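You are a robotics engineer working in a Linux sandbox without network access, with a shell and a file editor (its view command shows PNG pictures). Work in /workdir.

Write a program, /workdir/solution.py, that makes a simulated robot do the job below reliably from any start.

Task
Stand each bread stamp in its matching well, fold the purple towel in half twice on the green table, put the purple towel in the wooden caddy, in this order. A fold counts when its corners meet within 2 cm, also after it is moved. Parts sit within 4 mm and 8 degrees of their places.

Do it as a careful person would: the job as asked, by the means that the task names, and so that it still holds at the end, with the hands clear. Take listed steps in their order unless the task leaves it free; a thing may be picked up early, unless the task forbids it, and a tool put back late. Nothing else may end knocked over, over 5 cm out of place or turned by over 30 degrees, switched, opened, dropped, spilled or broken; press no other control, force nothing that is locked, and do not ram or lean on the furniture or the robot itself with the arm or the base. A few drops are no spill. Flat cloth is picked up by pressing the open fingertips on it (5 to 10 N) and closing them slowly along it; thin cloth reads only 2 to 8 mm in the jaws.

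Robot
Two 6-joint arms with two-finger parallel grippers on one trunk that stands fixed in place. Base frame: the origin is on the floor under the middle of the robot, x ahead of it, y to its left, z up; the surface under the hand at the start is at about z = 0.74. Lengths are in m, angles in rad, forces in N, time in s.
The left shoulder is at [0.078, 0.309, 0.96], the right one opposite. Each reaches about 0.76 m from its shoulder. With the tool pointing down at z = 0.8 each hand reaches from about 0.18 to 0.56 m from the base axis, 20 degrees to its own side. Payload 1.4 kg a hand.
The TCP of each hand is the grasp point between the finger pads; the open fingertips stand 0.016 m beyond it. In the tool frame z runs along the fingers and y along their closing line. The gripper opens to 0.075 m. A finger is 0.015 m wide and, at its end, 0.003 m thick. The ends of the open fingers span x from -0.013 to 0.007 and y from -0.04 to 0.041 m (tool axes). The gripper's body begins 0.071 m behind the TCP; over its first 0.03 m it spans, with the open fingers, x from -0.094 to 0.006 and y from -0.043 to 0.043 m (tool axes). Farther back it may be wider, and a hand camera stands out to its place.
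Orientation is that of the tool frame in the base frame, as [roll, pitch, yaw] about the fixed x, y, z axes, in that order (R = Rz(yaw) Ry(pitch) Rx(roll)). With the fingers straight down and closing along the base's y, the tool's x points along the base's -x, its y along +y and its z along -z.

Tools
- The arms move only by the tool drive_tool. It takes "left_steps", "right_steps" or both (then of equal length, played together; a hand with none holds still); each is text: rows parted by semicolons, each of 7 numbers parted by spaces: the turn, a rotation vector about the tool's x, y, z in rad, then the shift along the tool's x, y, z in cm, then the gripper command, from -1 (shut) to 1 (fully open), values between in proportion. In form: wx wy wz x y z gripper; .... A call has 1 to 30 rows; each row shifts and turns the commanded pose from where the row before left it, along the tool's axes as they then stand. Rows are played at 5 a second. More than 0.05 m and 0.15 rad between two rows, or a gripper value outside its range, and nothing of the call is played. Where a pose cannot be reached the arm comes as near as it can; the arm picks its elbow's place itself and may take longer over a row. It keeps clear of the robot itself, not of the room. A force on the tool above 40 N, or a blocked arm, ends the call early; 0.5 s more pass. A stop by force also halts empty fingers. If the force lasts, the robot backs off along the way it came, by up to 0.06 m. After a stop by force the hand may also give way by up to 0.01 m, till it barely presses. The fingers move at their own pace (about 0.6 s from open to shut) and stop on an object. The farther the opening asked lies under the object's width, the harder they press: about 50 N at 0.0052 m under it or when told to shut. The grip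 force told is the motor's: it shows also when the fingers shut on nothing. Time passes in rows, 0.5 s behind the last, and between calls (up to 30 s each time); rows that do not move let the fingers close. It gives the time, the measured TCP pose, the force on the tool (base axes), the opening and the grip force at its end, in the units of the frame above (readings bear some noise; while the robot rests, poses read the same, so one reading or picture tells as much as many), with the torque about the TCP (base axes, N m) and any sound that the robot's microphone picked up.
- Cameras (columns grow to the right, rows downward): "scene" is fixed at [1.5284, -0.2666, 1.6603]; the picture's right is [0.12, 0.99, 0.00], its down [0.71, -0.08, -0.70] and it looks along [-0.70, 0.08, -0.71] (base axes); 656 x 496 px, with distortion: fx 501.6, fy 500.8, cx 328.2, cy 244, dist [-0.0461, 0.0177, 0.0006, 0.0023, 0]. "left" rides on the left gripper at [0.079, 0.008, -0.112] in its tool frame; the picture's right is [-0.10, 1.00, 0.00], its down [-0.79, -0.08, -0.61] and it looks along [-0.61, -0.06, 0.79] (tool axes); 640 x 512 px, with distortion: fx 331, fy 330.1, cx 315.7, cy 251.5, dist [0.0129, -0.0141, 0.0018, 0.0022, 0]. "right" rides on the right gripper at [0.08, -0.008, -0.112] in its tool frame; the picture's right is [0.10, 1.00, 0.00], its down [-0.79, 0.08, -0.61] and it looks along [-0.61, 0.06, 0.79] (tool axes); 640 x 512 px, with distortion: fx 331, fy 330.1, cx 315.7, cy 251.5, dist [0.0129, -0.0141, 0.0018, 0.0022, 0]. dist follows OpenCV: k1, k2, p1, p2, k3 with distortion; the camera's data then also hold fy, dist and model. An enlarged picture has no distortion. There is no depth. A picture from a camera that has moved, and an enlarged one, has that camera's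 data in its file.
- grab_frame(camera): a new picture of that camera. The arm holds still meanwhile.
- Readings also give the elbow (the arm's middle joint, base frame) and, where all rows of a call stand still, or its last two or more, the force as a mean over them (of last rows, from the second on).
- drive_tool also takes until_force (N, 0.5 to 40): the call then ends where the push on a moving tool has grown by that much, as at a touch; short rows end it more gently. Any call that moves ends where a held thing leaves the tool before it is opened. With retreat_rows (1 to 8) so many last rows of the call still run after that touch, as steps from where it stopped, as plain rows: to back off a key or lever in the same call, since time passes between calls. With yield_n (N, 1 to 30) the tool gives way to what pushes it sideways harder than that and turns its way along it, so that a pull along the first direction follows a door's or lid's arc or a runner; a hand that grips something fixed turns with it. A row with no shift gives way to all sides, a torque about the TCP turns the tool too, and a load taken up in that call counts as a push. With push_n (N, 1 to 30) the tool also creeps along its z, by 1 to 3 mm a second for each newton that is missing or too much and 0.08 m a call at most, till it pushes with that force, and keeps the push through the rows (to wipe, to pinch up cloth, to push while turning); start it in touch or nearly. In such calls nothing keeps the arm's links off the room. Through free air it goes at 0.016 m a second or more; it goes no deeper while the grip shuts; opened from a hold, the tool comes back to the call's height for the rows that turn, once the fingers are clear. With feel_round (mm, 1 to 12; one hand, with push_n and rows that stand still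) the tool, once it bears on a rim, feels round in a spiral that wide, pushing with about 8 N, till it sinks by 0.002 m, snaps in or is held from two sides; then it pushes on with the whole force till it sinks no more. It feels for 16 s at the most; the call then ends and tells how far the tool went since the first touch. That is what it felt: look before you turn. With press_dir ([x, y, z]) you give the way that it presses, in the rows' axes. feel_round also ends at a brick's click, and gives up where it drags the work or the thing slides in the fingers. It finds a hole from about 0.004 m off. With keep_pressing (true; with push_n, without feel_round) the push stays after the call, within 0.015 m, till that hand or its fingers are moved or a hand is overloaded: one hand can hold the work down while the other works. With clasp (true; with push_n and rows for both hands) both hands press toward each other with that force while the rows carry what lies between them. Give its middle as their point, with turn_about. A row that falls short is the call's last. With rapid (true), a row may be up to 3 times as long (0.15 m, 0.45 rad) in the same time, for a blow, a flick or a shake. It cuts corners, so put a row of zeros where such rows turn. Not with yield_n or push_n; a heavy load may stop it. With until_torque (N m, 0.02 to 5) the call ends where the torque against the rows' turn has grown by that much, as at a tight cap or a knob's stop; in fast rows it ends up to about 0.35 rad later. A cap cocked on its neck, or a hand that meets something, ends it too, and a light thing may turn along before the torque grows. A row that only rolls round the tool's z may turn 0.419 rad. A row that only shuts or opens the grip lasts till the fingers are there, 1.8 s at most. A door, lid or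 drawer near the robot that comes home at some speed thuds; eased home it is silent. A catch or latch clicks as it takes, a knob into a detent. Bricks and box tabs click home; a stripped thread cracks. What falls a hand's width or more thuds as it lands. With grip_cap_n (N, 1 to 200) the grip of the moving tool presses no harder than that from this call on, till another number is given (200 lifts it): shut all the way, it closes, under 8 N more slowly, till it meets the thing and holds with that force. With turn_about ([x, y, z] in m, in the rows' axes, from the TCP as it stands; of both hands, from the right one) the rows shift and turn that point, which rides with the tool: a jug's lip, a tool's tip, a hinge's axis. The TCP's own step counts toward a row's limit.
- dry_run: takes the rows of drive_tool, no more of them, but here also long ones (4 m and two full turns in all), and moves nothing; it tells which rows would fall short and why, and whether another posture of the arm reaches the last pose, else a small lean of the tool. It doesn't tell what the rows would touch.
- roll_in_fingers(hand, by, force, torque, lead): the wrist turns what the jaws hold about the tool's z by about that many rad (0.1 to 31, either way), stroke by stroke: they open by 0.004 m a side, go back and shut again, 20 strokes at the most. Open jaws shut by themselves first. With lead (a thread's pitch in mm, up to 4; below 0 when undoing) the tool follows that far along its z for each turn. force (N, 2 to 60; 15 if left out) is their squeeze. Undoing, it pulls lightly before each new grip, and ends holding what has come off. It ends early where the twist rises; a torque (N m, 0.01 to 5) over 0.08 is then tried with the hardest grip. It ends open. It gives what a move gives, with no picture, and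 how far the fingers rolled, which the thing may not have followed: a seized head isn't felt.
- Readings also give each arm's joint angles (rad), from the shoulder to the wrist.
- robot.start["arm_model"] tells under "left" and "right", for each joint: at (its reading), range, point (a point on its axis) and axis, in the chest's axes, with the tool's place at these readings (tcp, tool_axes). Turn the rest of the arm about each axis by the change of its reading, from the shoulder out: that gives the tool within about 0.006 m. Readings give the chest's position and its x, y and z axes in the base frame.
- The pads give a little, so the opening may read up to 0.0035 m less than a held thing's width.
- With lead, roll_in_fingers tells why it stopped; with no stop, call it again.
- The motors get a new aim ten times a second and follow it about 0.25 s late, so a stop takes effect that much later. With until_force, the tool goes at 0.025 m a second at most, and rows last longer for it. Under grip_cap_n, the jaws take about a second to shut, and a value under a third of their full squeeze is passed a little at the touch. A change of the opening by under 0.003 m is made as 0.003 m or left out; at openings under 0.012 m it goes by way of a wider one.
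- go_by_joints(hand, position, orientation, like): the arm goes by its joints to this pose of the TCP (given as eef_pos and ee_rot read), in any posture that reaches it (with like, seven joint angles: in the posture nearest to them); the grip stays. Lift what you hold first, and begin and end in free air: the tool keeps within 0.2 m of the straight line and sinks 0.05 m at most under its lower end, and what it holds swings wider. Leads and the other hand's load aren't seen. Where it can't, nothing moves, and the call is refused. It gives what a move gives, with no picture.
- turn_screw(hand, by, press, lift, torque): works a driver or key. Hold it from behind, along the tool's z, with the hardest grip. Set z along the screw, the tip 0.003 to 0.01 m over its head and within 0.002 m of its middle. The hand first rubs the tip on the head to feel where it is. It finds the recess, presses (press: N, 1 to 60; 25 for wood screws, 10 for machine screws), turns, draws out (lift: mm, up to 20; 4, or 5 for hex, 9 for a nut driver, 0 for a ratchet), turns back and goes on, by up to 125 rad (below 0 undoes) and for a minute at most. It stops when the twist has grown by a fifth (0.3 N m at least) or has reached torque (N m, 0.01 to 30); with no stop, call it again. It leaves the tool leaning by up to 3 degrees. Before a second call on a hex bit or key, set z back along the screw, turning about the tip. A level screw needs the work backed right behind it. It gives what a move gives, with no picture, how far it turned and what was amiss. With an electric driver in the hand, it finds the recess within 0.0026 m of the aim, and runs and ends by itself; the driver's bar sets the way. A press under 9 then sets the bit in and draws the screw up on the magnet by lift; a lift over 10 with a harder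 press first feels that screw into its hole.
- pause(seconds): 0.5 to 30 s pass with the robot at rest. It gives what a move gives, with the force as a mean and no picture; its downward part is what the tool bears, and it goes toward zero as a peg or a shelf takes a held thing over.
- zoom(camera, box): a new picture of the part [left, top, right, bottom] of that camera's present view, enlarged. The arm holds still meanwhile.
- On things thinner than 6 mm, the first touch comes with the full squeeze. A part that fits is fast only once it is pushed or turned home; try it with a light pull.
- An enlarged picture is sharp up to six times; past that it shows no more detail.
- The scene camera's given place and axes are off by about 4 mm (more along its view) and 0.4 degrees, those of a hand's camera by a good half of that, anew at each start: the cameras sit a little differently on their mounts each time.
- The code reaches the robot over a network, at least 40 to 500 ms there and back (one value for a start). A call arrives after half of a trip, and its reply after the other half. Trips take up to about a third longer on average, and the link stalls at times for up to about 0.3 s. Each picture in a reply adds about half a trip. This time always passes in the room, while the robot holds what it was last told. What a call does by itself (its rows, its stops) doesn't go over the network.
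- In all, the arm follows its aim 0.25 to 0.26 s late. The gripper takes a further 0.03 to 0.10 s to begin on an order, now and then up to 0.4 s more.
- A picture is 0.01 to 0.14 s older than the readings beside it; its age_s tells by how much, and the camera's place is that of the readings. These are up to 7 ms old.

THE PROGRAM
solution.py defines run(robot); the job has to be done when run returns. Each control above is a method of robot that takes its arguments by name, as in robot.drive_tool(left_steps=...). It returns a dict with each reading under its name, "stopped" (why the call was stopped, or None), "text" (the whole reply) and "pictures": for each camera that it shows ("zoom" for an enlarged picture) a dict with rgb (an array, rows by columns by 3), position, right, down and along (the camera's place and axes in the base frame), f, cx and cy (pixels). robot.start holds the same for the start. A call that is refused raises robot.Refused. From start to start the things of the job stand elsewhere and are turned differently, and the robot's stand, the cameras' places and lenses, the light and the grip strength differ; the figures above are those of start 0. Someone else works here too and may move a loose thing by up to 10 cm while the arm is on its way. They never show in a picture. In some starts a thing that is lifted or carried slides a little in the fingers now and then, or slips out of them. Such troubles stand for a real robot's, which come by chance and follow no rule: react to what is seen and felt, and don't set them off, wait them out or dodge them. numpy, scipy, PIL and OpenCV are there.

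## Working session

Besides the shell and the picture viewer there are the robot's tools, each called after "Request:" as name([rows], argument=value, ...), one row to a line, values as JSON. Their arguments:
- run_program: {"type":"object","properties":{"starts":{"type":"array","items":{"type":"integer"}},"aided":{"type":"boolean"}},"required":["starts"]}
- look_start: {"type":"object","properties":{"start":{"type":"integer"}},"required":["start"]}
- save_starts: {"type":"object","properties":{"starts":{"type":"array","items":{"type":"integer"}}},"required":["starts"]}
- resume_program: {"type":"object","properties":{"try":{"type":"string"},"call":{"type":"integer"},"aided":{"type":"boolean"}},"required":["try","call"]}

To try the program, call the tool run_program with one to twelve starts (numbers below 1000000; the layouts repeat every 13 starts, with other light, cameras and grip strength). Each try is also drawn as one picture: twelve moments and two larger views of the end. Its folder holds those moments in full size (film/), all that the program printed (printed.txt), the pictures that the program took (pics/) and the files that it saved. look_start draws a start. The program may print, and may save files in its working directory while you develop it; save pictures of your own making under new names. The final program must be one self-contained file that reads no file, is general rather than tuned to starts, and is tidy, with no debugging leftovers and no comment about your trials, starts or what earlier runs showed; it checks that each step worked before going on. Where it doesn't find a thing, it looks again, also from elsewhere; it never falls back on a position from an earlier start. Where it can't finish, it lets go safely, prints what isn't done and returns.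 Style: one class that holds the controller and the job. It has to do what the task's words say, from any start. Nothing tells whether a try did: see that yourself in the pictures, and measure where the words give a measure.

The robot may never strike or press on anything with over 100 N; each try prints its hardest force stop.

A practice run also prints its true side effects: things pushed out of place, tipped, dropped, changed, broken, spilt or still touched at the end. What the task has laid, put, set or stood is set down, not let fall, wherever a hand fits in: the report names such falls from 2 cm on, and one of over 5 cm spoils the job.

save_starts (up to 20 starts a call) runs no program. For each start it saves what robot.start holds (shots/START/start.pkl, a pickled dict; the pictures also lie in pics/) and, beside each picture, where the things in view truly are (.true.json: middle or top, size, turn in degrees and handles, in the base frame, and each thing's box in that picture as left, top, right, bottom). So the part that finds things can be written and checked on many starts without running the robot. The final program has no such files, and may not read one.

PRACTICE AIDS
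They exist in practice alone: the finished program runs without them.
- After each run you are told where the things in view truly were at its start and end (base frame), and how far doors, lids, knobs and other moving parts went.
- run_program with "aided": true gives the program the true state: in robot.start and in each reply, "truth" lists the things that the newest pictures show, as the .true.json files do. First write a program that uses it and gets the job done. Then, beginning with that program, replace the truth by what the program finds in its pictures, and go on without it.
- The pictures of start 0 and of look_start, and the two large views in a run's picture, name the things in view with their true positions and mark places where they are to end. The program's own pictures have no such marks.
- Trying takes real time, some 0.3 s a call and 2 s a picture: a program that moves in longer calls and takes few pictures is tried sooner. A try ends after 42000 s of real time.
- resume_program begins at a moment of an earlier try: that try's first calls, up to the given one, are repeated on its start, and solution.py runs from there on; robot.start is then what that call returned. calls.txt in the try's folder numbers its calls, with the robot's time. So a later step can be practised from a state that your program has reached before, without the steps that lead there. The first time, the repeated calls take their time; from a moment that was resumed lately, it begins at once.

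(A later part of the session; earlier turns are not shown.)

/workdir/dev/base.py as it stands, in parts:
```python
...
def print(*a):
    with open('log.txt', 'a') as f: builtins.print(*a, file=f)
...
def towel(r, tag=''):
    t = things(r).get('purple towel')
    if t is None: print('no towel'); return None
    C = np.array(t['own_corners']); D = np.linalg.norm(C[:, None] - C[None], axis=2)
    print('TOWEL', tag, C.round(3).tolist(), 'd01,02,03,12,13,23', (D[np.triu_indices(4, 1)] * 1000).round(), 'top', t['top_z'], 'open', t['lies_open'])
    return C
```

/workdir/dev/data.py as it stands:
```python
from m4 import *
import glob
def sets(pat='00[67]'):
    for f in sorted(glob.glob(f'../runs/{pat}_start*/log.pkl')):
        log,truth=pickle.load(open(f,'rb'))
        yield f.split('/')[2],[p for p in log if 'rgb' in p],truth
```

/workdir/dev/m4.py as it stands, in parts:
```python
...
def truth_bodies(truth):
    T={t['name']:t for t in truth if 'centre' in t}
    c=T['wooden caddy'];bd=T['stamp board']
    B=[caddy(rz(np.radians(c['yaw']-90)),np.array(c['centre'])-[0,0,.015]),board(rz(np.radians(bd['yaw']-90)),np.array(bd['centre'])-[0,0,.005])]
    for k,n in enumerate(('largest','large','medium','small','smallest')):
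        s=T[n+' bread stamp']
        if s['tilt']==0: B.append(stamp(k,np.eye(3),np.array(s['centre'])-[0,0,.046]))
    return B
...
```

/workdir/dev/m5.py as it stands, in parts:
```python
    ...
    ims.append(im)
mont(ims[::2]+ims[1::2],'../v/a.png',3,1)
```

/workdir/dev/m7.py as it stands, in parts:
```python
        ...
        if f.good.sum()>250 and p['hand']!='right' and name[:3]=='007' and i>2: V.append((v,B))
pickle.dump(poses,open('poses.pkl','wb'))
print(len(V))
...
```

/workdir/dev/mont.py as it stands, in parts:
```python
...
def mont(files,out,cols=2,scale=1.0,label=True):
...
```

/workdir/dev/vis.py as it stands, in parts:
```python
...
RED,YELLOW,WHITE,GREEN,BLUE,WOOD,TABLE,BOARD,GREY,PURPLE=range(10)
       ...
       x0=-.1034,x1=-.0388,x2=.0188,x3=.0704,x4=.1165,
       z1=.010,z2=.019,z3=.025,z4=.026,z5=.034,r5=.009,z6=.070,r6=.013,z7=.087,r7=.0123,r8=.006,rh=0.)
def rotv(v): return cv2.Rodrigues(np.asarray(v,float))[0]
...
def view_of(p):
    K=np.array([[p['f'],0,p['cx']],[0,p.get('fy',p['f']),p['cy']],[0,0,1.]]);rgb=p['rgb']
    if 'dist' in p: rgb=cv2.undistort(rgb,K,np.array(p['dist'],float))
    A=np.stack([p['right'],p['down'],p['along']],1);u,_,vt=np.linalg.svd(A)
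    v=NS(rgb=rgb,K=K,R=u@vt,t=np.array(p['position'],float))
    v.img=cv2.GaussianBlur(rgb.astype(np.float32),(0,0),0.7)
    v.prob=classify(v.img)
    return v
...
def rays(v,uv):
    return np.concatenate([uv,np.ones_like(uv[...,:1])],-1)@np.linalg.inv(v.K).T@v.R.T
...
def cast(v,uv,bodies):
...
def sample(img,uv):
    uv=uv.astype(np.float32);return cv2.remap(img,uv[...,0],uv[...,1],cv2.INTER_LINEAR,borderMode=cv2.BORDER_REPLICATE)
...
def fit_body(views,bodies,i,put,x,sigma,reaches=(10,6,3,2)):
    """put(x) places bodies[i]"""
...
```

```bash
cd /workdir/dev; python - <<'EOF'
s=open('vis.py').read()
s=s.replace("z1=.010,z2=.019,z3=.025,z4=.026,z5=.034,r5=.009,z6=.070,r6=.013,z7=.087,r7=.0123,r8=.006","z1=.010,z2=.0183,z3=.0256,z4=.0262,z5=.036,r5=.0086,z6=.0697,r6=.0132,z7=.0864,r7=.0124,r8=.0067")
open('vis.py','w').write(s)
EOF
cat > m9.py <<'EOF'
from data import *
poses=pickle.load(open('poses.pkl','rb'))
rng=np.random.default_rng(0)
S={k:[] for k in range(10)}
def inpoly(P,C):
    m=np.ones(len(P),bool)
    for i in range(4):
        a,b=C[i,:2],C[(i+1)%4,:2];n=np.array([-(b-a)[1],(b-a)[0]]);n/=np.linalg.norm(n)
        if n@(C.mean(0)[:2]-a)<0:n=-n
        m&=(P[:,:2]-a)@n>0.03
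    return m
for name,pics,truth in sets():
    B=truth_bodies(truth);T={t['name']:t for t in truth}
    tc=np.array(T['green table']['top']);lying=[np.array(t['centre']) for t in truth if 'bread' in t['name'] and t['tilt']]
    C=np.array([t for t in truth if t['name']=='purple towel'][0]['own_corners'])
    for i,p in enumerate(pics):
        if p['hand']=='scene' or (name[:3]=='007' and i==5 and 0): continue
        v=view_of(p);hand=p['hand']!='zoom'
        if (name,i) in poses and poses[name,i][2]>200:
            v.R,v.t=poses[name,i][:2];okfit=True
        elif not hand: okfit=False
        else: continue
        import copy;B=truth_bodies(truth)
        if okfit:
          for j in range(2,len(B)):
            b=B[j]
            def put(x): b.t=np.array(x)
            fit_body([v],B,j,put,b.t.copy(),np.array([.003,.003,.001]),(6,3))
        uv=rng.random((40000,2))*[630,195 if hand else 480]+4
        if hand: uv=np.vstack([uv,rng.random((6000,2))*[140,150]+[250,195]])
        d,lab,who=cast(v,uv,B);m=lab>=0
        c=sample(v.img,uv[:30000][None])[0];c=np.vstack([c,sample(v.img,uv[30000:][None])[0]])
        P=v.t+rays(v,uv)*d[:,None]
        for dd in ([2,0],[-2,0],[0,2],[0,-2]): m&=cast(v,uv+dd,B)[1]==lab
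        for q in lying: m&=np.linalg.norm((P-q)[:,:2],axis=1)>.09
        l=np.log(c+6);F=np.c_[l[:,0]-l[:,1],l[:,2]-l[:,1],l[:,1]]
        tw=inpoly(P,C)&(lab==TABLE)&(P[:,1]>tc[1]-.57)&(P[:,0]>tc[0]-.37)
        S[PURPLE].append(F[tw&(F[:,0]>.2)&(F[:,1]>.15)][:150])
        if not okfit: continue
        tab=(abs(P[:,0]-tc[0])<.37)&(abs(P[:,1]-tc[1])<.57)&(P[:,0]<.72)&(P[:,1]>C[:,1].max()+.03)&(F[:,0]<0)
        for k in range(8):
            mm=m&(lab==k)&(tab if k==TABLE else True)
            if k==WOOD: S[k].append(F[mm&(who==0)][:150]);S[k].append(F[mm&(who>1)][:150])
            elif k<5: S[k].append(F[mm&(who==0)][:100]);S[k].append(F[mm&(who>1)][:100])
            else: S[k].append(F[mm][:200])
        if hand:
            uv=np.vstack([rng.random((100,2))*[280,70]+[200,430],rng.random((50,2))*[60,70]+[165,310],rng.random((50,2))*[60,70]+[430,290]]);l=np.log(sample(v.img,uv[None])[0]+6)
            S[GREY].append(np.c_[l[:,0]-l[:,1],l[:,2]-l[:,1],l[:,1]])
S={k:np.vstack(x) for k,x in S.items()};pickle.dump(S,open('colours.pkl','wb'))
cols=[(0,0,255),(0,255,255),(255,255,255),(0,255,0),(255,80,0),(0,110,200),(150,190,100),(180,220,255),(90,90,90),(200,0,200)]
ims=[]
for (i,j,o,sc) in ((0,1,(180,130),(150,-150)),(0,2,(180,950),(150,-160)),(1,2,(320,950),(150,-160))):
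    im=np.zeros((500,460,3),np.uint8)
    for k in (5,6,7,8,9,0,1,2,3,4):
        for f in S[k][rng.permutation(len(S[k]))[:2500]]: cv2.circle(im,(int(o[0]+f[i]*sc[0]),int(o[1]+f[j]*sc[1])),0,cols[k])
    ims.append(im)
mont(ims,'../v/a.png',3,1);print({k:len(x) for k,x in S.items()})
EOF
time python m9.py
```

```text
{0: 9672, 1: 10223, 2: 9724, 3: 7949, 4: 6767, 5: 29415, 6: 20600, 7: 20043, 8: 14600, 9: 3794}
real	1m14.349s
user	1m9.210s
sys	0m5.337s
```

View /workdir/v/a.png

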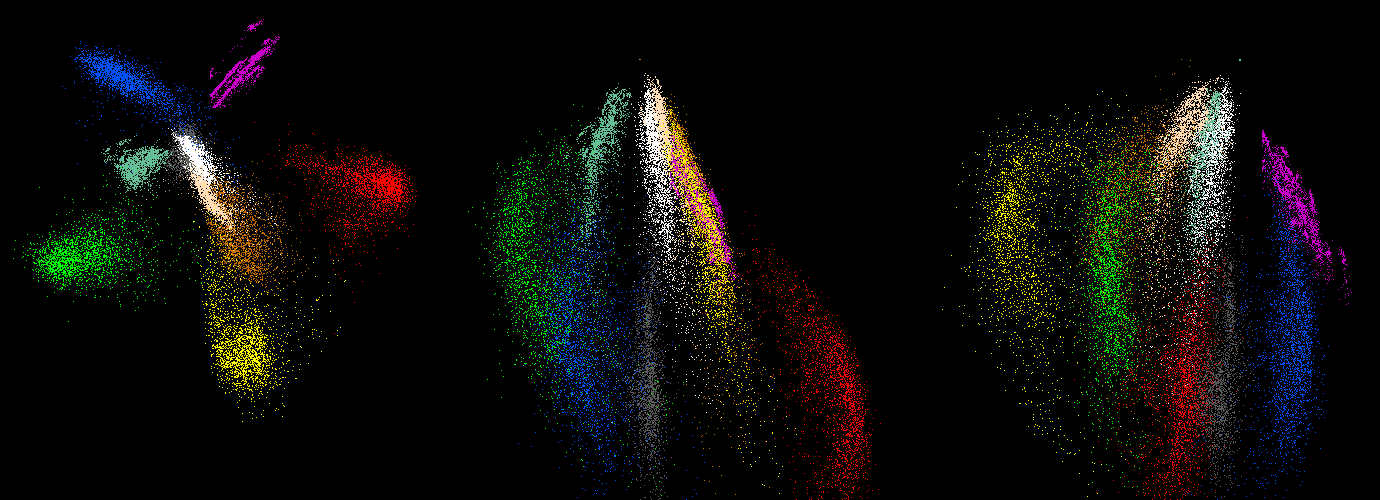

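```bash
cd /workdir; ls; ls dev; cat dev/base.py
```

```text
dev
pics
runs
shots
solution.py
start0
v
base.py
colours.pkl
data.py
kin0.py
m1.py
m2.py
m3.py
m4.py
m5.py
m6.py
m7.py
m8.py
m9.py
mont.py
poses.pkl
util.py
vis.py
import numpy as np, cv2, pickle, time
from scipy.spatial.transform import Rotation as Rot
np.set_printoptions(precision=4, suppress=True, linewidth=160)
L, R_ = 'left', 'right'
import builtins
def print(*a):
    with open('log.txt', 'a') as f: builtins.print(*a, file=f)
SIDE = {'left': 1, 'right': -1}
LIM = np.array([[-2.583, 3.019], [-1.536, 2.059], [0.035, 3.054], [-1.536, 1.536], [0.035, 3.107], [-2.059, 2.059]])

def rz(a): return Rot.from_euler('z', a).as_matrix()
def ry(a): return Rot.from_euler('y', a).as_matrix()
def rx(a): return Rot.from_euler('x', a).as_matrix()
def tool_rot(az, tilt, roll=0.0):
    return rz(az) @ ry(-tilt) @ np.diag([-1., 1, -1]) @ rz(roll)

def fk(h, q):
    s = SIDE[h]
    A = rz(-s * q[0]); p = np.array([0.06, 0.3 * s, 0.96]) + A @ [0.02, 0, 0]
    A = A @ ry(q[1]); p = p + A @ [0, 0, 0.264]
    A = A @ ry(q[2] - np.pi / 2); p = p + A @ [0.245, 0, 0.06]
    A = A @ ry(q[3]); p = p + A @ [0.074, 0, 0]
    A = A @ rz(s * (q[4] - np.pi / 2)) @ rx(-s * q[5]) @ ry(np.pi / 2)
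    return p + A @ [0.044, 0, 0.1663], A

def ik(h, p, R):
    s = SIDE[h]
    w = np.asarray(p) - R @ [0.044, 0, 0.1663] - [0.06, 0.3 * s, 0.96]
    az = np.arctan2(w[1], w[0]); B = rz(-az) @ R
    z = B[:, 2]; b = np.arcsin(np.clip(z[1], -1, 1)); pitch = np.arctan2(-z[2], z[0])
    if pitch < -np.pi / 2: pitch += 2 * np.pi
    C = (ry(pitch) @ rz(b)).T @ B @ ry(-np.pi / 2); roll = np.arctan2(C[2, 1], C[1, 1])
    r = np.hypot(w[0], w[1]) - 0.02 - 0.074 * np.cos(pitch); hh = w[2] + 0.074 * np.sin(pitch)
    d = np.hypot(r, hh); a, c = 0.264, np.hypot(0.245, 0.06)
    spare = a + c - d
    bend = np.arccos(np.clip((d * d - a * a - c * c) / (2 * a * c), -1, 1))
    q2 = np.arctan2(r, hh) - np.arctan2(c * np.sin(bend), a + c * np.cos(bend))
    q3 = bend + np.arctan2(0.06, 0.245)
    return np.array([-s * az, q2, q3, pitch - q2 - q3 + np.pi / 2, np.pi / 2 + s * b, -s * roll]), spare

def ok(h, p, R, m=0.0):
    q, sp = ik(h, p, R)
    return sp > m * 0.1 and (q > LIM[:, 0] + m).all() and (q < LIM[:, 1] - m).all()

def project(pic, P):
    P = np.atleast_2d(P) - pic['position']
    x = P @ pic['right']; y = P @ pic['down']; z = P @ pic['along']
    return np.stack([pic['cx'] + pic['f'] * x / z, pic['cy'] + pic['f'] * y / z], -1)

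class Bot:
    def __init__(s, robot):
        s.r = robot; s.last = robot.start; s.log = []
        s.grip = {h: float(np.clip(s.last[h + '_width'] / 0.0375 - 1, -1, 1)) for h in (L, R_)}
        s.cmd = {h: s.pose(h) for h in (L, R_)}
    def pose(s, h):
        return np.array(s.last[h + '_eef_pos']), Rot.from_euler('xyz', s.last[h + '_ee_rot']).as_matrix()
    def q(s, h): return np.array(s.last[h + '_joint angles'])[[0, 1, 3, 4, 5, 6]]
    def path(s, paths, step=0.04, turn=0.12, quiet=False, **kw):
        """paths: hand -> list of (p, R, grip) of equal length"""
        dense = {h: [] for h in paths}
        cur = {h: (*s.cmd[h], s.grip[h]) for h in paths}
        for k in range(len(next(iter(paths.values())))):
            n = 1; goal = {}
            for h in paths:
                p, R, g, *more = paths[h][k]
                goal[h] = (cur[h][0] if p is None else np.array(p, float), cur[h][1] if R is None else R, cur[h][2] if g is None else g)
                rv = Rot.from_matrix(cur[h][1].T @ goal[h][1]).as_rotvec()
                n = int(max(n, *more, np.ceil(np.linalg.norm(goal[h][0] - cur[h][0]) / step), np.ceil(np.linalg.norm(rv) / turn)))
            for h in paths:
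                rv = Rot.from_matrix(cur[h][1].T @ goal[h][1]).as_rotvec()
                for i in range(1, n + 1):
                    dense[h].append((cur[h][0] + (goal[h][0] - cur[h][0]) * i / n, cur[h][1] @ Rot.from_rotvec(rv * i / n).as_matrix(), cur[h][2] + (goal[h][2] - cur[h][2]) * i / n))
                cur[h] = goal[h]
        N = len(next(iter(dense.values())))
        for h in paths:
            bad = [k for k, (p, R, g) in enumerate(dense[h]) if not ok(h, p, R)]
            if bad: print('  UNREACH', h, bad, ik(h, *dense[h][bad[0]][:2]))
        for a in range(0, N, 30):
            args = {}
            for h in paths:
                rows = []; p0, R0 = s.cmd[h]
                for p, R, g in dense[h][a:a + 30]:
                    rows.append('%.5f %.5f %.5f %.4f %.4f %.4f %.3f' % (*Rot.from_matrix(R0.T @ R).as_rotvec(), *(R0.T @ (p - p0) * 100), g))
                    p0, R0 = p, R
                s.cmd[h] = (p0, R0); s.grip[h] = g
                args[h + '_steps'] = ';'.join(rows)
            s.last = s.r.drive_tool(**args, **kw)
            if extra(s.last): print('  TEXT', extra(s.last), [k for k in s.last if not k.startswith(('left_', 'right_', 'chest', 'clock'))])
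            if s.last['stopped']: break
        for h in paths:
            if not quiet: s.show(h)
        return s.last
    def show(s, h):
        p, R = s.cmd[h]; pm, Rm = s.pose(h)
        print(h[0], 't', s.last['clock'], pm, 'err', ((pm - p) * 1000).round(1), np.degrees(Rot.from_matrix(Rm @ R.T).as_rotvec()).round(1), 'dq', ((s.q(h) - ik(h, p, R)[0]) * 1000).round(), 'F', s.last[h + '_force'], 'w', s.last[h + '_width'], s.last[h + '_grip_force'], s.last['stopped'] or '')
    def move(s, h, p=None, R=None, grip=None, n=1, **kw):
        return s.path({h: [(p, R, grip, n)]}, **kw)
    def rel(s, h, d, grip=None, n=1, **kw):
        return s.move(h, s.cmd[h][0] + d, None, grip, n, **kw)
    def grab(s, h):
        p = s.r.grab_frame(camera=h)['pictures'][h]
        p = dict(p, q=s.q(h), pose=s.pose(h), cmd=s.cmd[h], hand=h); s.log.append(p); return p
    def rebase(s, h): s.cmd[h] = s.pose(h)
    def zoom(s, P, w):
        sc = s.r.start['pictures'].get('scene') or s.scene
        u, v = project(sc, P)[0]; w = w * sc['f'] / np.linalg.norm(sc['position'] - P)
        box = [int(max(0, u - w / 2)), int(max(0, v - w * .38)), int(min(656, u + w / 2)), int(min(496, v + w * .38))]
        return s.r.zoom(camera='scene', box=box)
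def things(r): return {t['name'] + ('_top' if 'top' in t else ''): t for t in r['truth']}
def extra(r): return [l for l in r['text'].split('\n') if not l.startswith(('left_', 'right_', 'chest', 'clock', 'left joints', 'right joints'))]
def start_no():
    import os
    return int(os.getcwd().split('start')[-1].split('_')[0])
def unit(v): v = np.array(v, float); return v / np.linalg.norm(v)
def gr(w): return w / 0.0375 - 1
def towel(r, tag=''):
    t = things(r).get('purple towel')
    if t is None: print('no towel'); return None
    C = np.array(t['own_corners']); D = np.linalg.norm(C[:, None] - C[None], axis=2)
    print('TOWEL', tag, C.round(3).tolist(), 'd01,02,03,12,13,23', (D[np.triu_indices(4, 1)] * 1000).round(), 'top', t['top_z'], 'open', t['lies_open'])
    return C
```

```bash
cd /workdir; cat dev/vis.py; cat dev/m4.py; cat dev/data.py; cat dev/util.py; cat dev/mont.py
```

```text
import numpy as np, cv2
from types import SimpleNamespace as NS
from scipy.spatial.transform import Rotation as Rot
from scipy.optimize import least_squares
from scipy.ndimage import map_coordinates
TABLE_Z=0.74
RED,YELLOW,WHITE,GREEN,BLUE,WOOD,TABLE,BOARD,GREY,PURPLE=range(10)
HEAD=np.array([54,47,40,34,28])/2000
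G=dict(wx=.1448,wy=.14,bx=.145,by=.1401,bz=.008,wt=.0065,wz=.0288,div=.062,ry=.101,rz=.0246,ro=.0043,rt=.003,rb=.0005,fz=.008,
       x0=-.1034,x1=-.0388,x2=.0188,x3=.0704,x4=.1165,
       z1=.010,z2=.0183,z3=.0256,z4=.0262,z5=.036,r5=.0086,z6=.0697,r6=.0132,z7=.0864,r7=.0124,r8=.0067,rh=0.)
def rotv(v): return cv2.Rodrigues(np.asarray(v,float))[0]
def rz(a): return rotv([0,0,a])
def view_of(p):
    K=np.array([[p['f'],0,p['cx']],[0,p.get('fy',p['f']),p['cy']],[0,0,1.]]);rgb=p['rgb']
    if 'dist' in p: rgb=cv2.undistort(rgb,K,np.array(p['dist'],float))
    A=np.stack([p['right'],p['down'],p['along']],1);u,_,vt=np.linalg.svd(A)
    v=NS(rgb=rgb,K=K,R=u@vt,t=np.array(p['position'],float))
    v.img=cv2.GaussianBlur(rgb.astype(np.float32),(0,0),0.7)
    v.prob=classify(v.img)
    return v
def classify(img):
    l=np.log(img+6);a=l[...,0]-l[...,1];b=l[...,2]-l[...,1]
    C={RED:(1.3,0.0,.3,.2),YELLOW:(.25,-1.5,.12,.35),WHITE:(.04,-.08,.07,.1),GREEN:(-1.,-.8,.3,.25),BLUE:(-.6,.4,.3,.25),WOOD:(.5,-.65,.18,.25),TABLE:(-.3,-.2,.14,.12),BOARD:(.15,-.35,.07,.12),GREY:(.02,-.03,.08,.1),PURPLE:(.55,.6,.25,.25)}
    L=np.stack([-.5*((a-c[0])/c[2])**2-.5*((b-c[1])/c[3])**2 for c in (C[k] for k in range(10))])
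    L[WHITE]-=np.clip((100-img[...,1])/15,0,6);L[GREY]-=np.clip((img[...,1]-90)/15,0,6)
    L=np.exp((L-L.max(0))*.5);return L/L.sum(0)
def project(v,P):
    q=(P-v.t)@v.R@v.K.T;return q[...,:2]/np.maximum(q[...,2:],1e-3)
def rays(v,uv):
    return np.concatenate([uv,np.ones_like(uv[...,:1])],-1)@np.linalg.inv(v.K).T@v.R.T
def lathe(x,y,prof,labels):
    return [(x,y,*prof[i],*prof[i+1],labels[i]) for i in range(len(labels))]
def caddy(R,t,g=G):
    g=NS(**g);cones=[]
    for k in range(5):
        r=HEAD[k];cones+=lathe(getattr(g,f'x{k}'),g.ry,[(r+g.ro,g.fz),(r+g.ro,g.rz),(r+g.rt,g.rz+1e-4),(r+g.rb,g.fz)],[k]*3)
    X,Y,T=g.wx,g.wy,g.wt
    boxes=[(-g.bx,-g.by,0,g.bx,g.by,g.fz)]+[(-X,y,g.fz,X,y+T,g.wz) for y in(-Y,g.div,Y-T)]+[(x,-Y,g.fz,x+T,Y,g.wz) for x in(-X,X-T)]
    return NS(R=R,t=t,cones=np.array(cones),boxes=np.c_[boxes,[WOOD]*6])
def board(R,t): return NS(R=R,t=t,cones=np.zeros((0,7)),boxes=np.array([[-.16,-.04,0,.16,.04,.01,BOARD]]))
def stamp(k,R,t,g=G):
    g=NS(**g);r=HEAD[k]+g.rh
    prof=[(0,0),(r-.002,1e-4),(r-.002,g.z1-1e-4),(r,g.z1),(r,g.z2),(r,g.z3),(r,g.z4),(g.r5,g.z5),(g.r6,g.z6),(g.r7,g.z7),(g.r8,.092),(0,.0921)]
    return NS(R=R,t=t,cones=np.array(lathe(0,0,prof,[-1,-1,-1,WOOD,k]+[WOOD]*6)),boxes=np.zeros((0,7)),kind=k)
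def cast(v,uv,bodies):
    d=rays(v,uv);depth=(TABLE_Z-v.t[2])/np.minimum(d[:,2],-1e-6);label=np.full(len(d),TABLE);who=np.full(len(d),-1)
    for i,b in enumerate(bodies):
        o=(v.t-b.t)@b.R;e=d@b.R;ex,ey,ez=e.T[:,:,None]
        x,y,r0,z0,r1,z1,lab=b.cones.T
        k=(r1-r0)/(z1-z0);ox,oy=o[0]-x,o[1]-y;r=r0+k*(o[2]-z0)
        A=ex*ex+ey*ey-(k*ez)**2;B=ox*ex+oy*ey-r*k*ez;D=B*B-A*(ox*ox+oy*oy-r*r)
        hits=[]
        for sg in(-1,1):
            s=(-B+sg*np.sqrt(np.abs(D)))/A;f=(o[2]+s*ez-z0)/(z1-z0)
            hits.append(np.where((D>0)&(f>=0)&(f<=1)&(s>0),s,np.inf))
        lo=(b.boxes[:,:3]-o)/e[:,None];hi=(b.boxes[:,3:6]-o)/e[:,None]
        near=np.minimum(lo,hi).max(2);far=np.maximum(lo,hi).min(2)
        hits=np.hstack([np.minimum(*hits),np.where((near<far)&(near>0),near,np.inf)])
        j=hits.argmin(1);s=hits[np.arange(len(j)),j];m=s<depth
        depth[m]=s[m];label[m]=np.r_[lab,b.boxes[:,6]][j[m]];who[m]=i
    return depth,label,who
def outline(v,b,gap=5,n=None):
    o=(v.t-b.t)@b.R;P=[];T=[];step=gap*max(np.linalg.norm(o),.15)/v.K[0,0] if n is None else n
    def line(p,q):
        s=(np.arange(m:=max(1,int(np.linalg.norm(q-p)/step)))[:,None]+.5)/m;P.append(p+s*(q-p));T.append(np.tile(q-p,(m,1)))
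    for x,y,r0,z0,r1,z1,lab in b.cones:
        for r,z in {(r0,z0),(r1,z1)} if z1<z0 else [(r0,z0)]:
            a=np.linspace(0,2*np.pi,int(2*np.pi*r/step),endpoint=False)
            P.append(np.c_[x+r*np.cos(a),y+r*np.sin(a),z+0*a]);T.append(np.c_[-np.sin(a),np.cos(a),0*a])
        c=(r0+(r1-r0)*(o[2]-z0)/(z1-z0))/np.hypot(o[0]-x,o[1]-y)
        if abs(c)<1 and abs(z1-z0)>.002:
            for a in np.arctan2(o[1]-y,o[0]-x)+np.array([1,-1])*np.arccos(c):
                line(np.array([x+r0*np.cos(a),y+r0*np.sin(a),z0]),np.array([x+r1*np.cos(a),y+r1*np.sin(a),z1]))
    for box in b.boxes:
        ends=box[:6].reshape(2,3)
        for ax in range(2):
            for i in range(4):
                p=np.array([ends[i//2,0],ends[i//2,1],ends[i%2,2]]);q=p.copy();p[ax],q[ax]=ends[:,ax];line(p,q)
    P=np.vstack(P);T=np.vstack(T);return P,T/np.linalg.norm(T,axis=1)[:,None]
def edges(v,bodies,i,gap=5):
    b=bodies[i];P,T=outline(v,b,gap);W=P@b.R.T+b.t
    uv=project(v,W);n=(project(v,W+T@b.R.T*1e-4)-uv)@[[0,1],[-1,0]];n/=np.linalg.norm(n,axis=1)[:,None]+1e-12
    z=(W-v.t)@v.R[:,2];h,w=v.rgb.shape[:2]
    m=(uv>4).all(1)&(uv<[w-5,h-5]).all(1)&(z>.02);P,uv,n,z=P[m],uv[m],n[m],z[m]
    d,lab,who=[x.reshape(4,-1) for x in cast(v,np.vstack([uv+s*n for s in(-2,-.15,.15,2)]),bodies)]
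    m=(lab[1]!=lab[2])&(lab[0]==lab[1])&(lab[2]==lab[3])&(lab.min(0)>=0)&(d[1:3].min(0)>z-.002-.004*(d[1:3].max(0)>z+.004))&((who[1]==i)|(who[2]==i))
    return NS(P=P[m],uv=uv[m],n=n[m],a=lab[1][m],b=lab[2][m],idx=np.where(m)[0])
def sample(img,uv):
    uv=uv.astype(np.float32);return cv2.remap(img,uv[...,0],uv[...,1],cv2.INTER_LINEAR,borderMode=cv2.BORDER_REPLICATE)
def probs(v,lab,uv):
    h,w=v.rgb.shape[:2];x=np.rint(uv[...,0]).astype(int);y=np.rint(uv[...,1]).astype(int)
    return v.prob[lab,y.clip(0,h-1),x.clip(0,w-1)]*((x>=0)&(x<w)&(y>=0)&(y<h))
def match(v,e,reach):
    s=np.arange(-reach-3,reach+3.01,.5);line=e.uv[:,None]+s[:,None]*e.n[:,None]
    pa=probs(v,e.a[:,None],line);pb=probs(v,e.b[:,None],line)
    fit=np.sqrt(np.maximum(pa[:,:-12],pa[:,2:-10])*np.maximum(pb[:,12:],pb[:,10:-2]))
    c=np.sqrt(sample(v.img,line)+4);g=c[:,7:-5]-c[:,5:-7];g=np.linalg.norm(g-.6*g.mean(2,keepdims=True),axis=2)
    s=s[6:-6];j=(fit*np.sqrt(g)*(1-.3*(s/reach)**2)).argmax(1);r=np.arange(len(j))
    for _ in range(2):
        j=j.clip(1,len(s)-2);j=j+np.stack([g[r,j-1],g[r,j],g[r,j+1]]).argmax(0)-1
    j=j.clip(1,len(s)-2);l,m,u=g[r,j-1],g[r,j],g[r,j+1]
    off=s[j]+.5*np.clip(.5*(l-u)/np.minimum(l-2*m+u,-1e-6),-.5,.5)
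    return e.uv+off[:,None]*e.n,np.clip((fit[r,j]-.15)/.4,0,1)
def best_shift(v,e,reach):
    best=(-1,)
    g=np.arange(-reach,reach+1,2);S=np.stack(np.meshgrid(g,g),-1).reshape(-1,1,2)
    k=slice(None,None,max(1,len(e.a)//200));uv,n,a,b=e.uv[k],e.n[k],e.a[k],e.b[k]
    sc=np.sqrt(probs(v,a,uv-4*n+S)*probs(v,b,uv+4*n+S)).mean(1)
    return S[sc.argmax(),0],sc.max()
def fit_view(v,bodies,reaches=(16,10,6,3,2),prior=(.02,.1),shift=36):
    R0,t0=v.R,v.t;x=np.zeros(6)
    def put(x): v.R=R0@rotv(x[:3]);v.t=t0+x[3:]
    if shift:
        s,_=best_shift(v,edges(v,bodies,0),shift);x[:2]=s[1]/v.K[0,0],-s[0]/v.K[0,0];put(x)
    for reach in reaches:
        e=edges(v,bodies,0);goal,w=match(v,e,reach);W=e.P@bodies[0].R.T+bodies[0].t
        def res(x):
            put(x);r=((project(v,W)-goal)*e.n).sum(1)
            c=max(.5,reach/4)
            return np.r_[w*np.sign(r)*c*np.sqrt(np.log1p((r/c)**2)),x[:3]/prior[1],x[3:]/prior[0]]
        sol=least_squares(res,x,x_scale=.01,max_nfev=15);x=sol.x;put(x)
    r=((project(v,W)-goal)*e.n).sum(1);good=(w>.5)&(abs(r)<1)
    return NS(x=x,e=e,r=r,w=w,goal=goal,good=good,cov=np.linalg.inv(sol.jac.T@sol.jac))

def fit_body(views,bodies,i,put,x,sigma,reaches=(10,6,3,2)):
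    """put(x) places bodies[i]"""
    b=bodies[i];x0=np.array(x,float)
    for reach in reaches:
        put(x);M=[]
        for v in views:
            e=edges(v,bodies,i,3)
            if len(e.P)>3: M.append((v,e,*match(v,e,reach)))
        if not M: return None
        c=max(.5,reach/4)
        def raw(x):
            put(x);return np.concatenate([((project(v,e.P@b.R.T+b.t)-goal)*e.n).sum(1) for v,e,goal,w in M])
        w=np.concatenate([m[3] for m in M])
        def res(x):
            r=raw(x);return np.r_[w*np.sign(r)*c*np.sqrt(np.log1p((r/c)**2)),(x-x0)/sigma]
        x=least_squares(res,x,x_scale=.01,max_nfev=15).x
    r=raw(x);return NS(x=x,r=r,w=w,good=(w>.5)&(abs(r)<1),M=M)
from util import *
from vis import *
from mont import mont
import time
def truth_bodies(truth):
    T={t['name']:t for t in truth if 'centre' in t}
    c=T['wooden caddy'];bd=T['stamp board']
    B=[caddy(rz(np.radians(c['yaw']-90)),np.array(c['centre'])-[0,0,.015]),board(rz(np.radians(bd['yaw']-90)),np.array(bd['centre'])-[0,0,.005])]
    for k,n in enumerate(('largest','large','medium','small','smallest')):
        s=T[n+' bread stamp']
        if s['tilt']==0: B.append(stamp(k,np.eye(3),np.array(s['centre'])-[0,0,.046]))
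    return B
def show(v,f):
    im=v.rgb[:,:,::-1].copy()
    for u,g in zip(f.e.uv,f.good): cv2.circle(im,tuple(np.round(u*8).astype(int)),8,(255,255,0) if g else (255,0,255),-1,cv2.LINE_AA,3)
    return im
if __name__=='__main__':
  ims=[];out=[]
  for s in (1,15,9):
    log,truth=pickle.load(open(f'../runs/006_start{s}/log.pkl','rb'));B=truth_bodies(truth)
    for i,p in enumerate(log):
        if 'rgb' not in p: continue
        t0=time.time();v=view_of(p);R0=v.R;f=fit_view(v,B)
        print(s,i,p['hand'],'dt',(f.x[3:]*1000).round(1),'dr',np.degrees(R0@f.x[:3]).round(2),'n',f.good.sum(),len(f.good),'rms %.2f'%f.r[f.good].std(),'sd',(np.sqrt(np.diag(f.cov))*1000).round(1),'%.1fs'%(time.time()-t0)) if s==1 else 0
        out.append((s,i,v.R,v.t,f.good.sum(),f.cov))
        if i in (1,2,5,17): ims.append(show(v,f)[:400,:640])
  pickle.dump(out,open('poses.pkl','wb'))
  mont(ims,'../v/a.png',4,0.55)
from m4 import *
import glob
def sets(pat='00[67]'):
    for f in sorted(glob.glob(f'../runs/{pat}_start*/log.pkl')):
        log,truth=pickle.load(open(f,'rb'))
        yield f.split('/')[2],[p for p in log if 'rgb' in p],truth
import numpy as np, cv2, json, pickle, glob, os
from scipy.spatial.transform import Rotation as Rot
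from scipy.optimize import least_squares
np.set_printoptions(precision=4, suppress=True, linewidth=170)
def loadpic(f):
    f=f[:-4] if f.endswith('.png') else f
    d=json.load(open(f+'.json'))
    for k in ('position','right','down','along','dist'):
        if k in d: d[k]=np.array(d[k],float)
    d['rgb']=cv2.imread(f+'.png')[:,:,::-1].copy()
    return d
def camR(p): return np.stack([p['right'],p['down'],p['along']],1)
def K(p): return np.array([[p['f'],0,p['cx']],[0,p.get('fy',p['f']),p['cy']],[0,0,1.]])
def proj(p,P):
    Q=(np.atleast_2d(P)-p['position'])@camR(p)
    return cv2.projectPoints(Q.reshape(-1,1,3),np.zeros(3),np.zeros(3),K(p),p.get('dist',np.zeros(5)))[0].reshape(-1,2)
def ray(p,uv):
    n=cv2.undistortPoints(np.array(uv,float).reshape(-1,1,2),K(p),p.get('dist',np.zeros(5))).reshape(-1,2)
    return np.c_[n,np.ones(len(n))]@camR(p).T
def onz(p,uv,z):
    d=ray(p,uv); return p['position']+d*((z-p['position'][2])/d[:,2])[:,None]
def ortho(p,z,x0,x1,y0,y1,res=0.0005):
    xs=np.arange(x0,x1,res);ys=np.arange(y0,y1,res)
    X,Y=np.meshgrid(xs,ys,indexing='ij')
    uv=proj(p,np.c_[X.ravel(),Y.ravel(),np.full(X.size,z)]).astype(np.float32).reshape(*X.shape,2)
    return cv2.remap(p['rgb'],uv[...,0],uv[...,1],cv2.INTER_CUBIC)
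def save(n,rgb): cv2.imwrite(f'/workdir/v/{n}.png',np.ascontiguousarray(rgb[:,:,::-1]))
import sys,cv2,numpy as np,os
def mont(files,out,cols=2,scale=1.0,label=True):
    ims=[]
    for f in files:
        im=cv2.imread(f) if isinstance(f,str) else f.copy()
        if scale!=1: im=cv2.resize(im,None,fx=scale,fy=scale,interpolation=cv2.INTER_AREA if scale<1 else cv2.INTER_CUBIC)
        if label and isinstance(f,str): cv2.putText(im,os.path.basename(f)[:-4],(4,14),0,0.45,(0,255,255),1)
        ims.append(im)
    H=max(i.shape[0] for i in ims);W=max(i.shape[1] for i in ims)
    rows=(len(ims)+cols-1)//cols
    M=np.zeros((rows*H,cols*W,3),np.uint8)
    for k,im in enumerate(ims):
        M[k//cols*H:k//cols*H+im.shape[0],k%cols*W:k%cols*W+im.shape[1]]=im
    cv2.imwrite(out,M)
if __name__=='__main__':
    mont(sys.argv[4:],'/workdir/v/'+sys.argv[1]+'.png',int(sys.argv[2]),float(sys.argv[3]))
```

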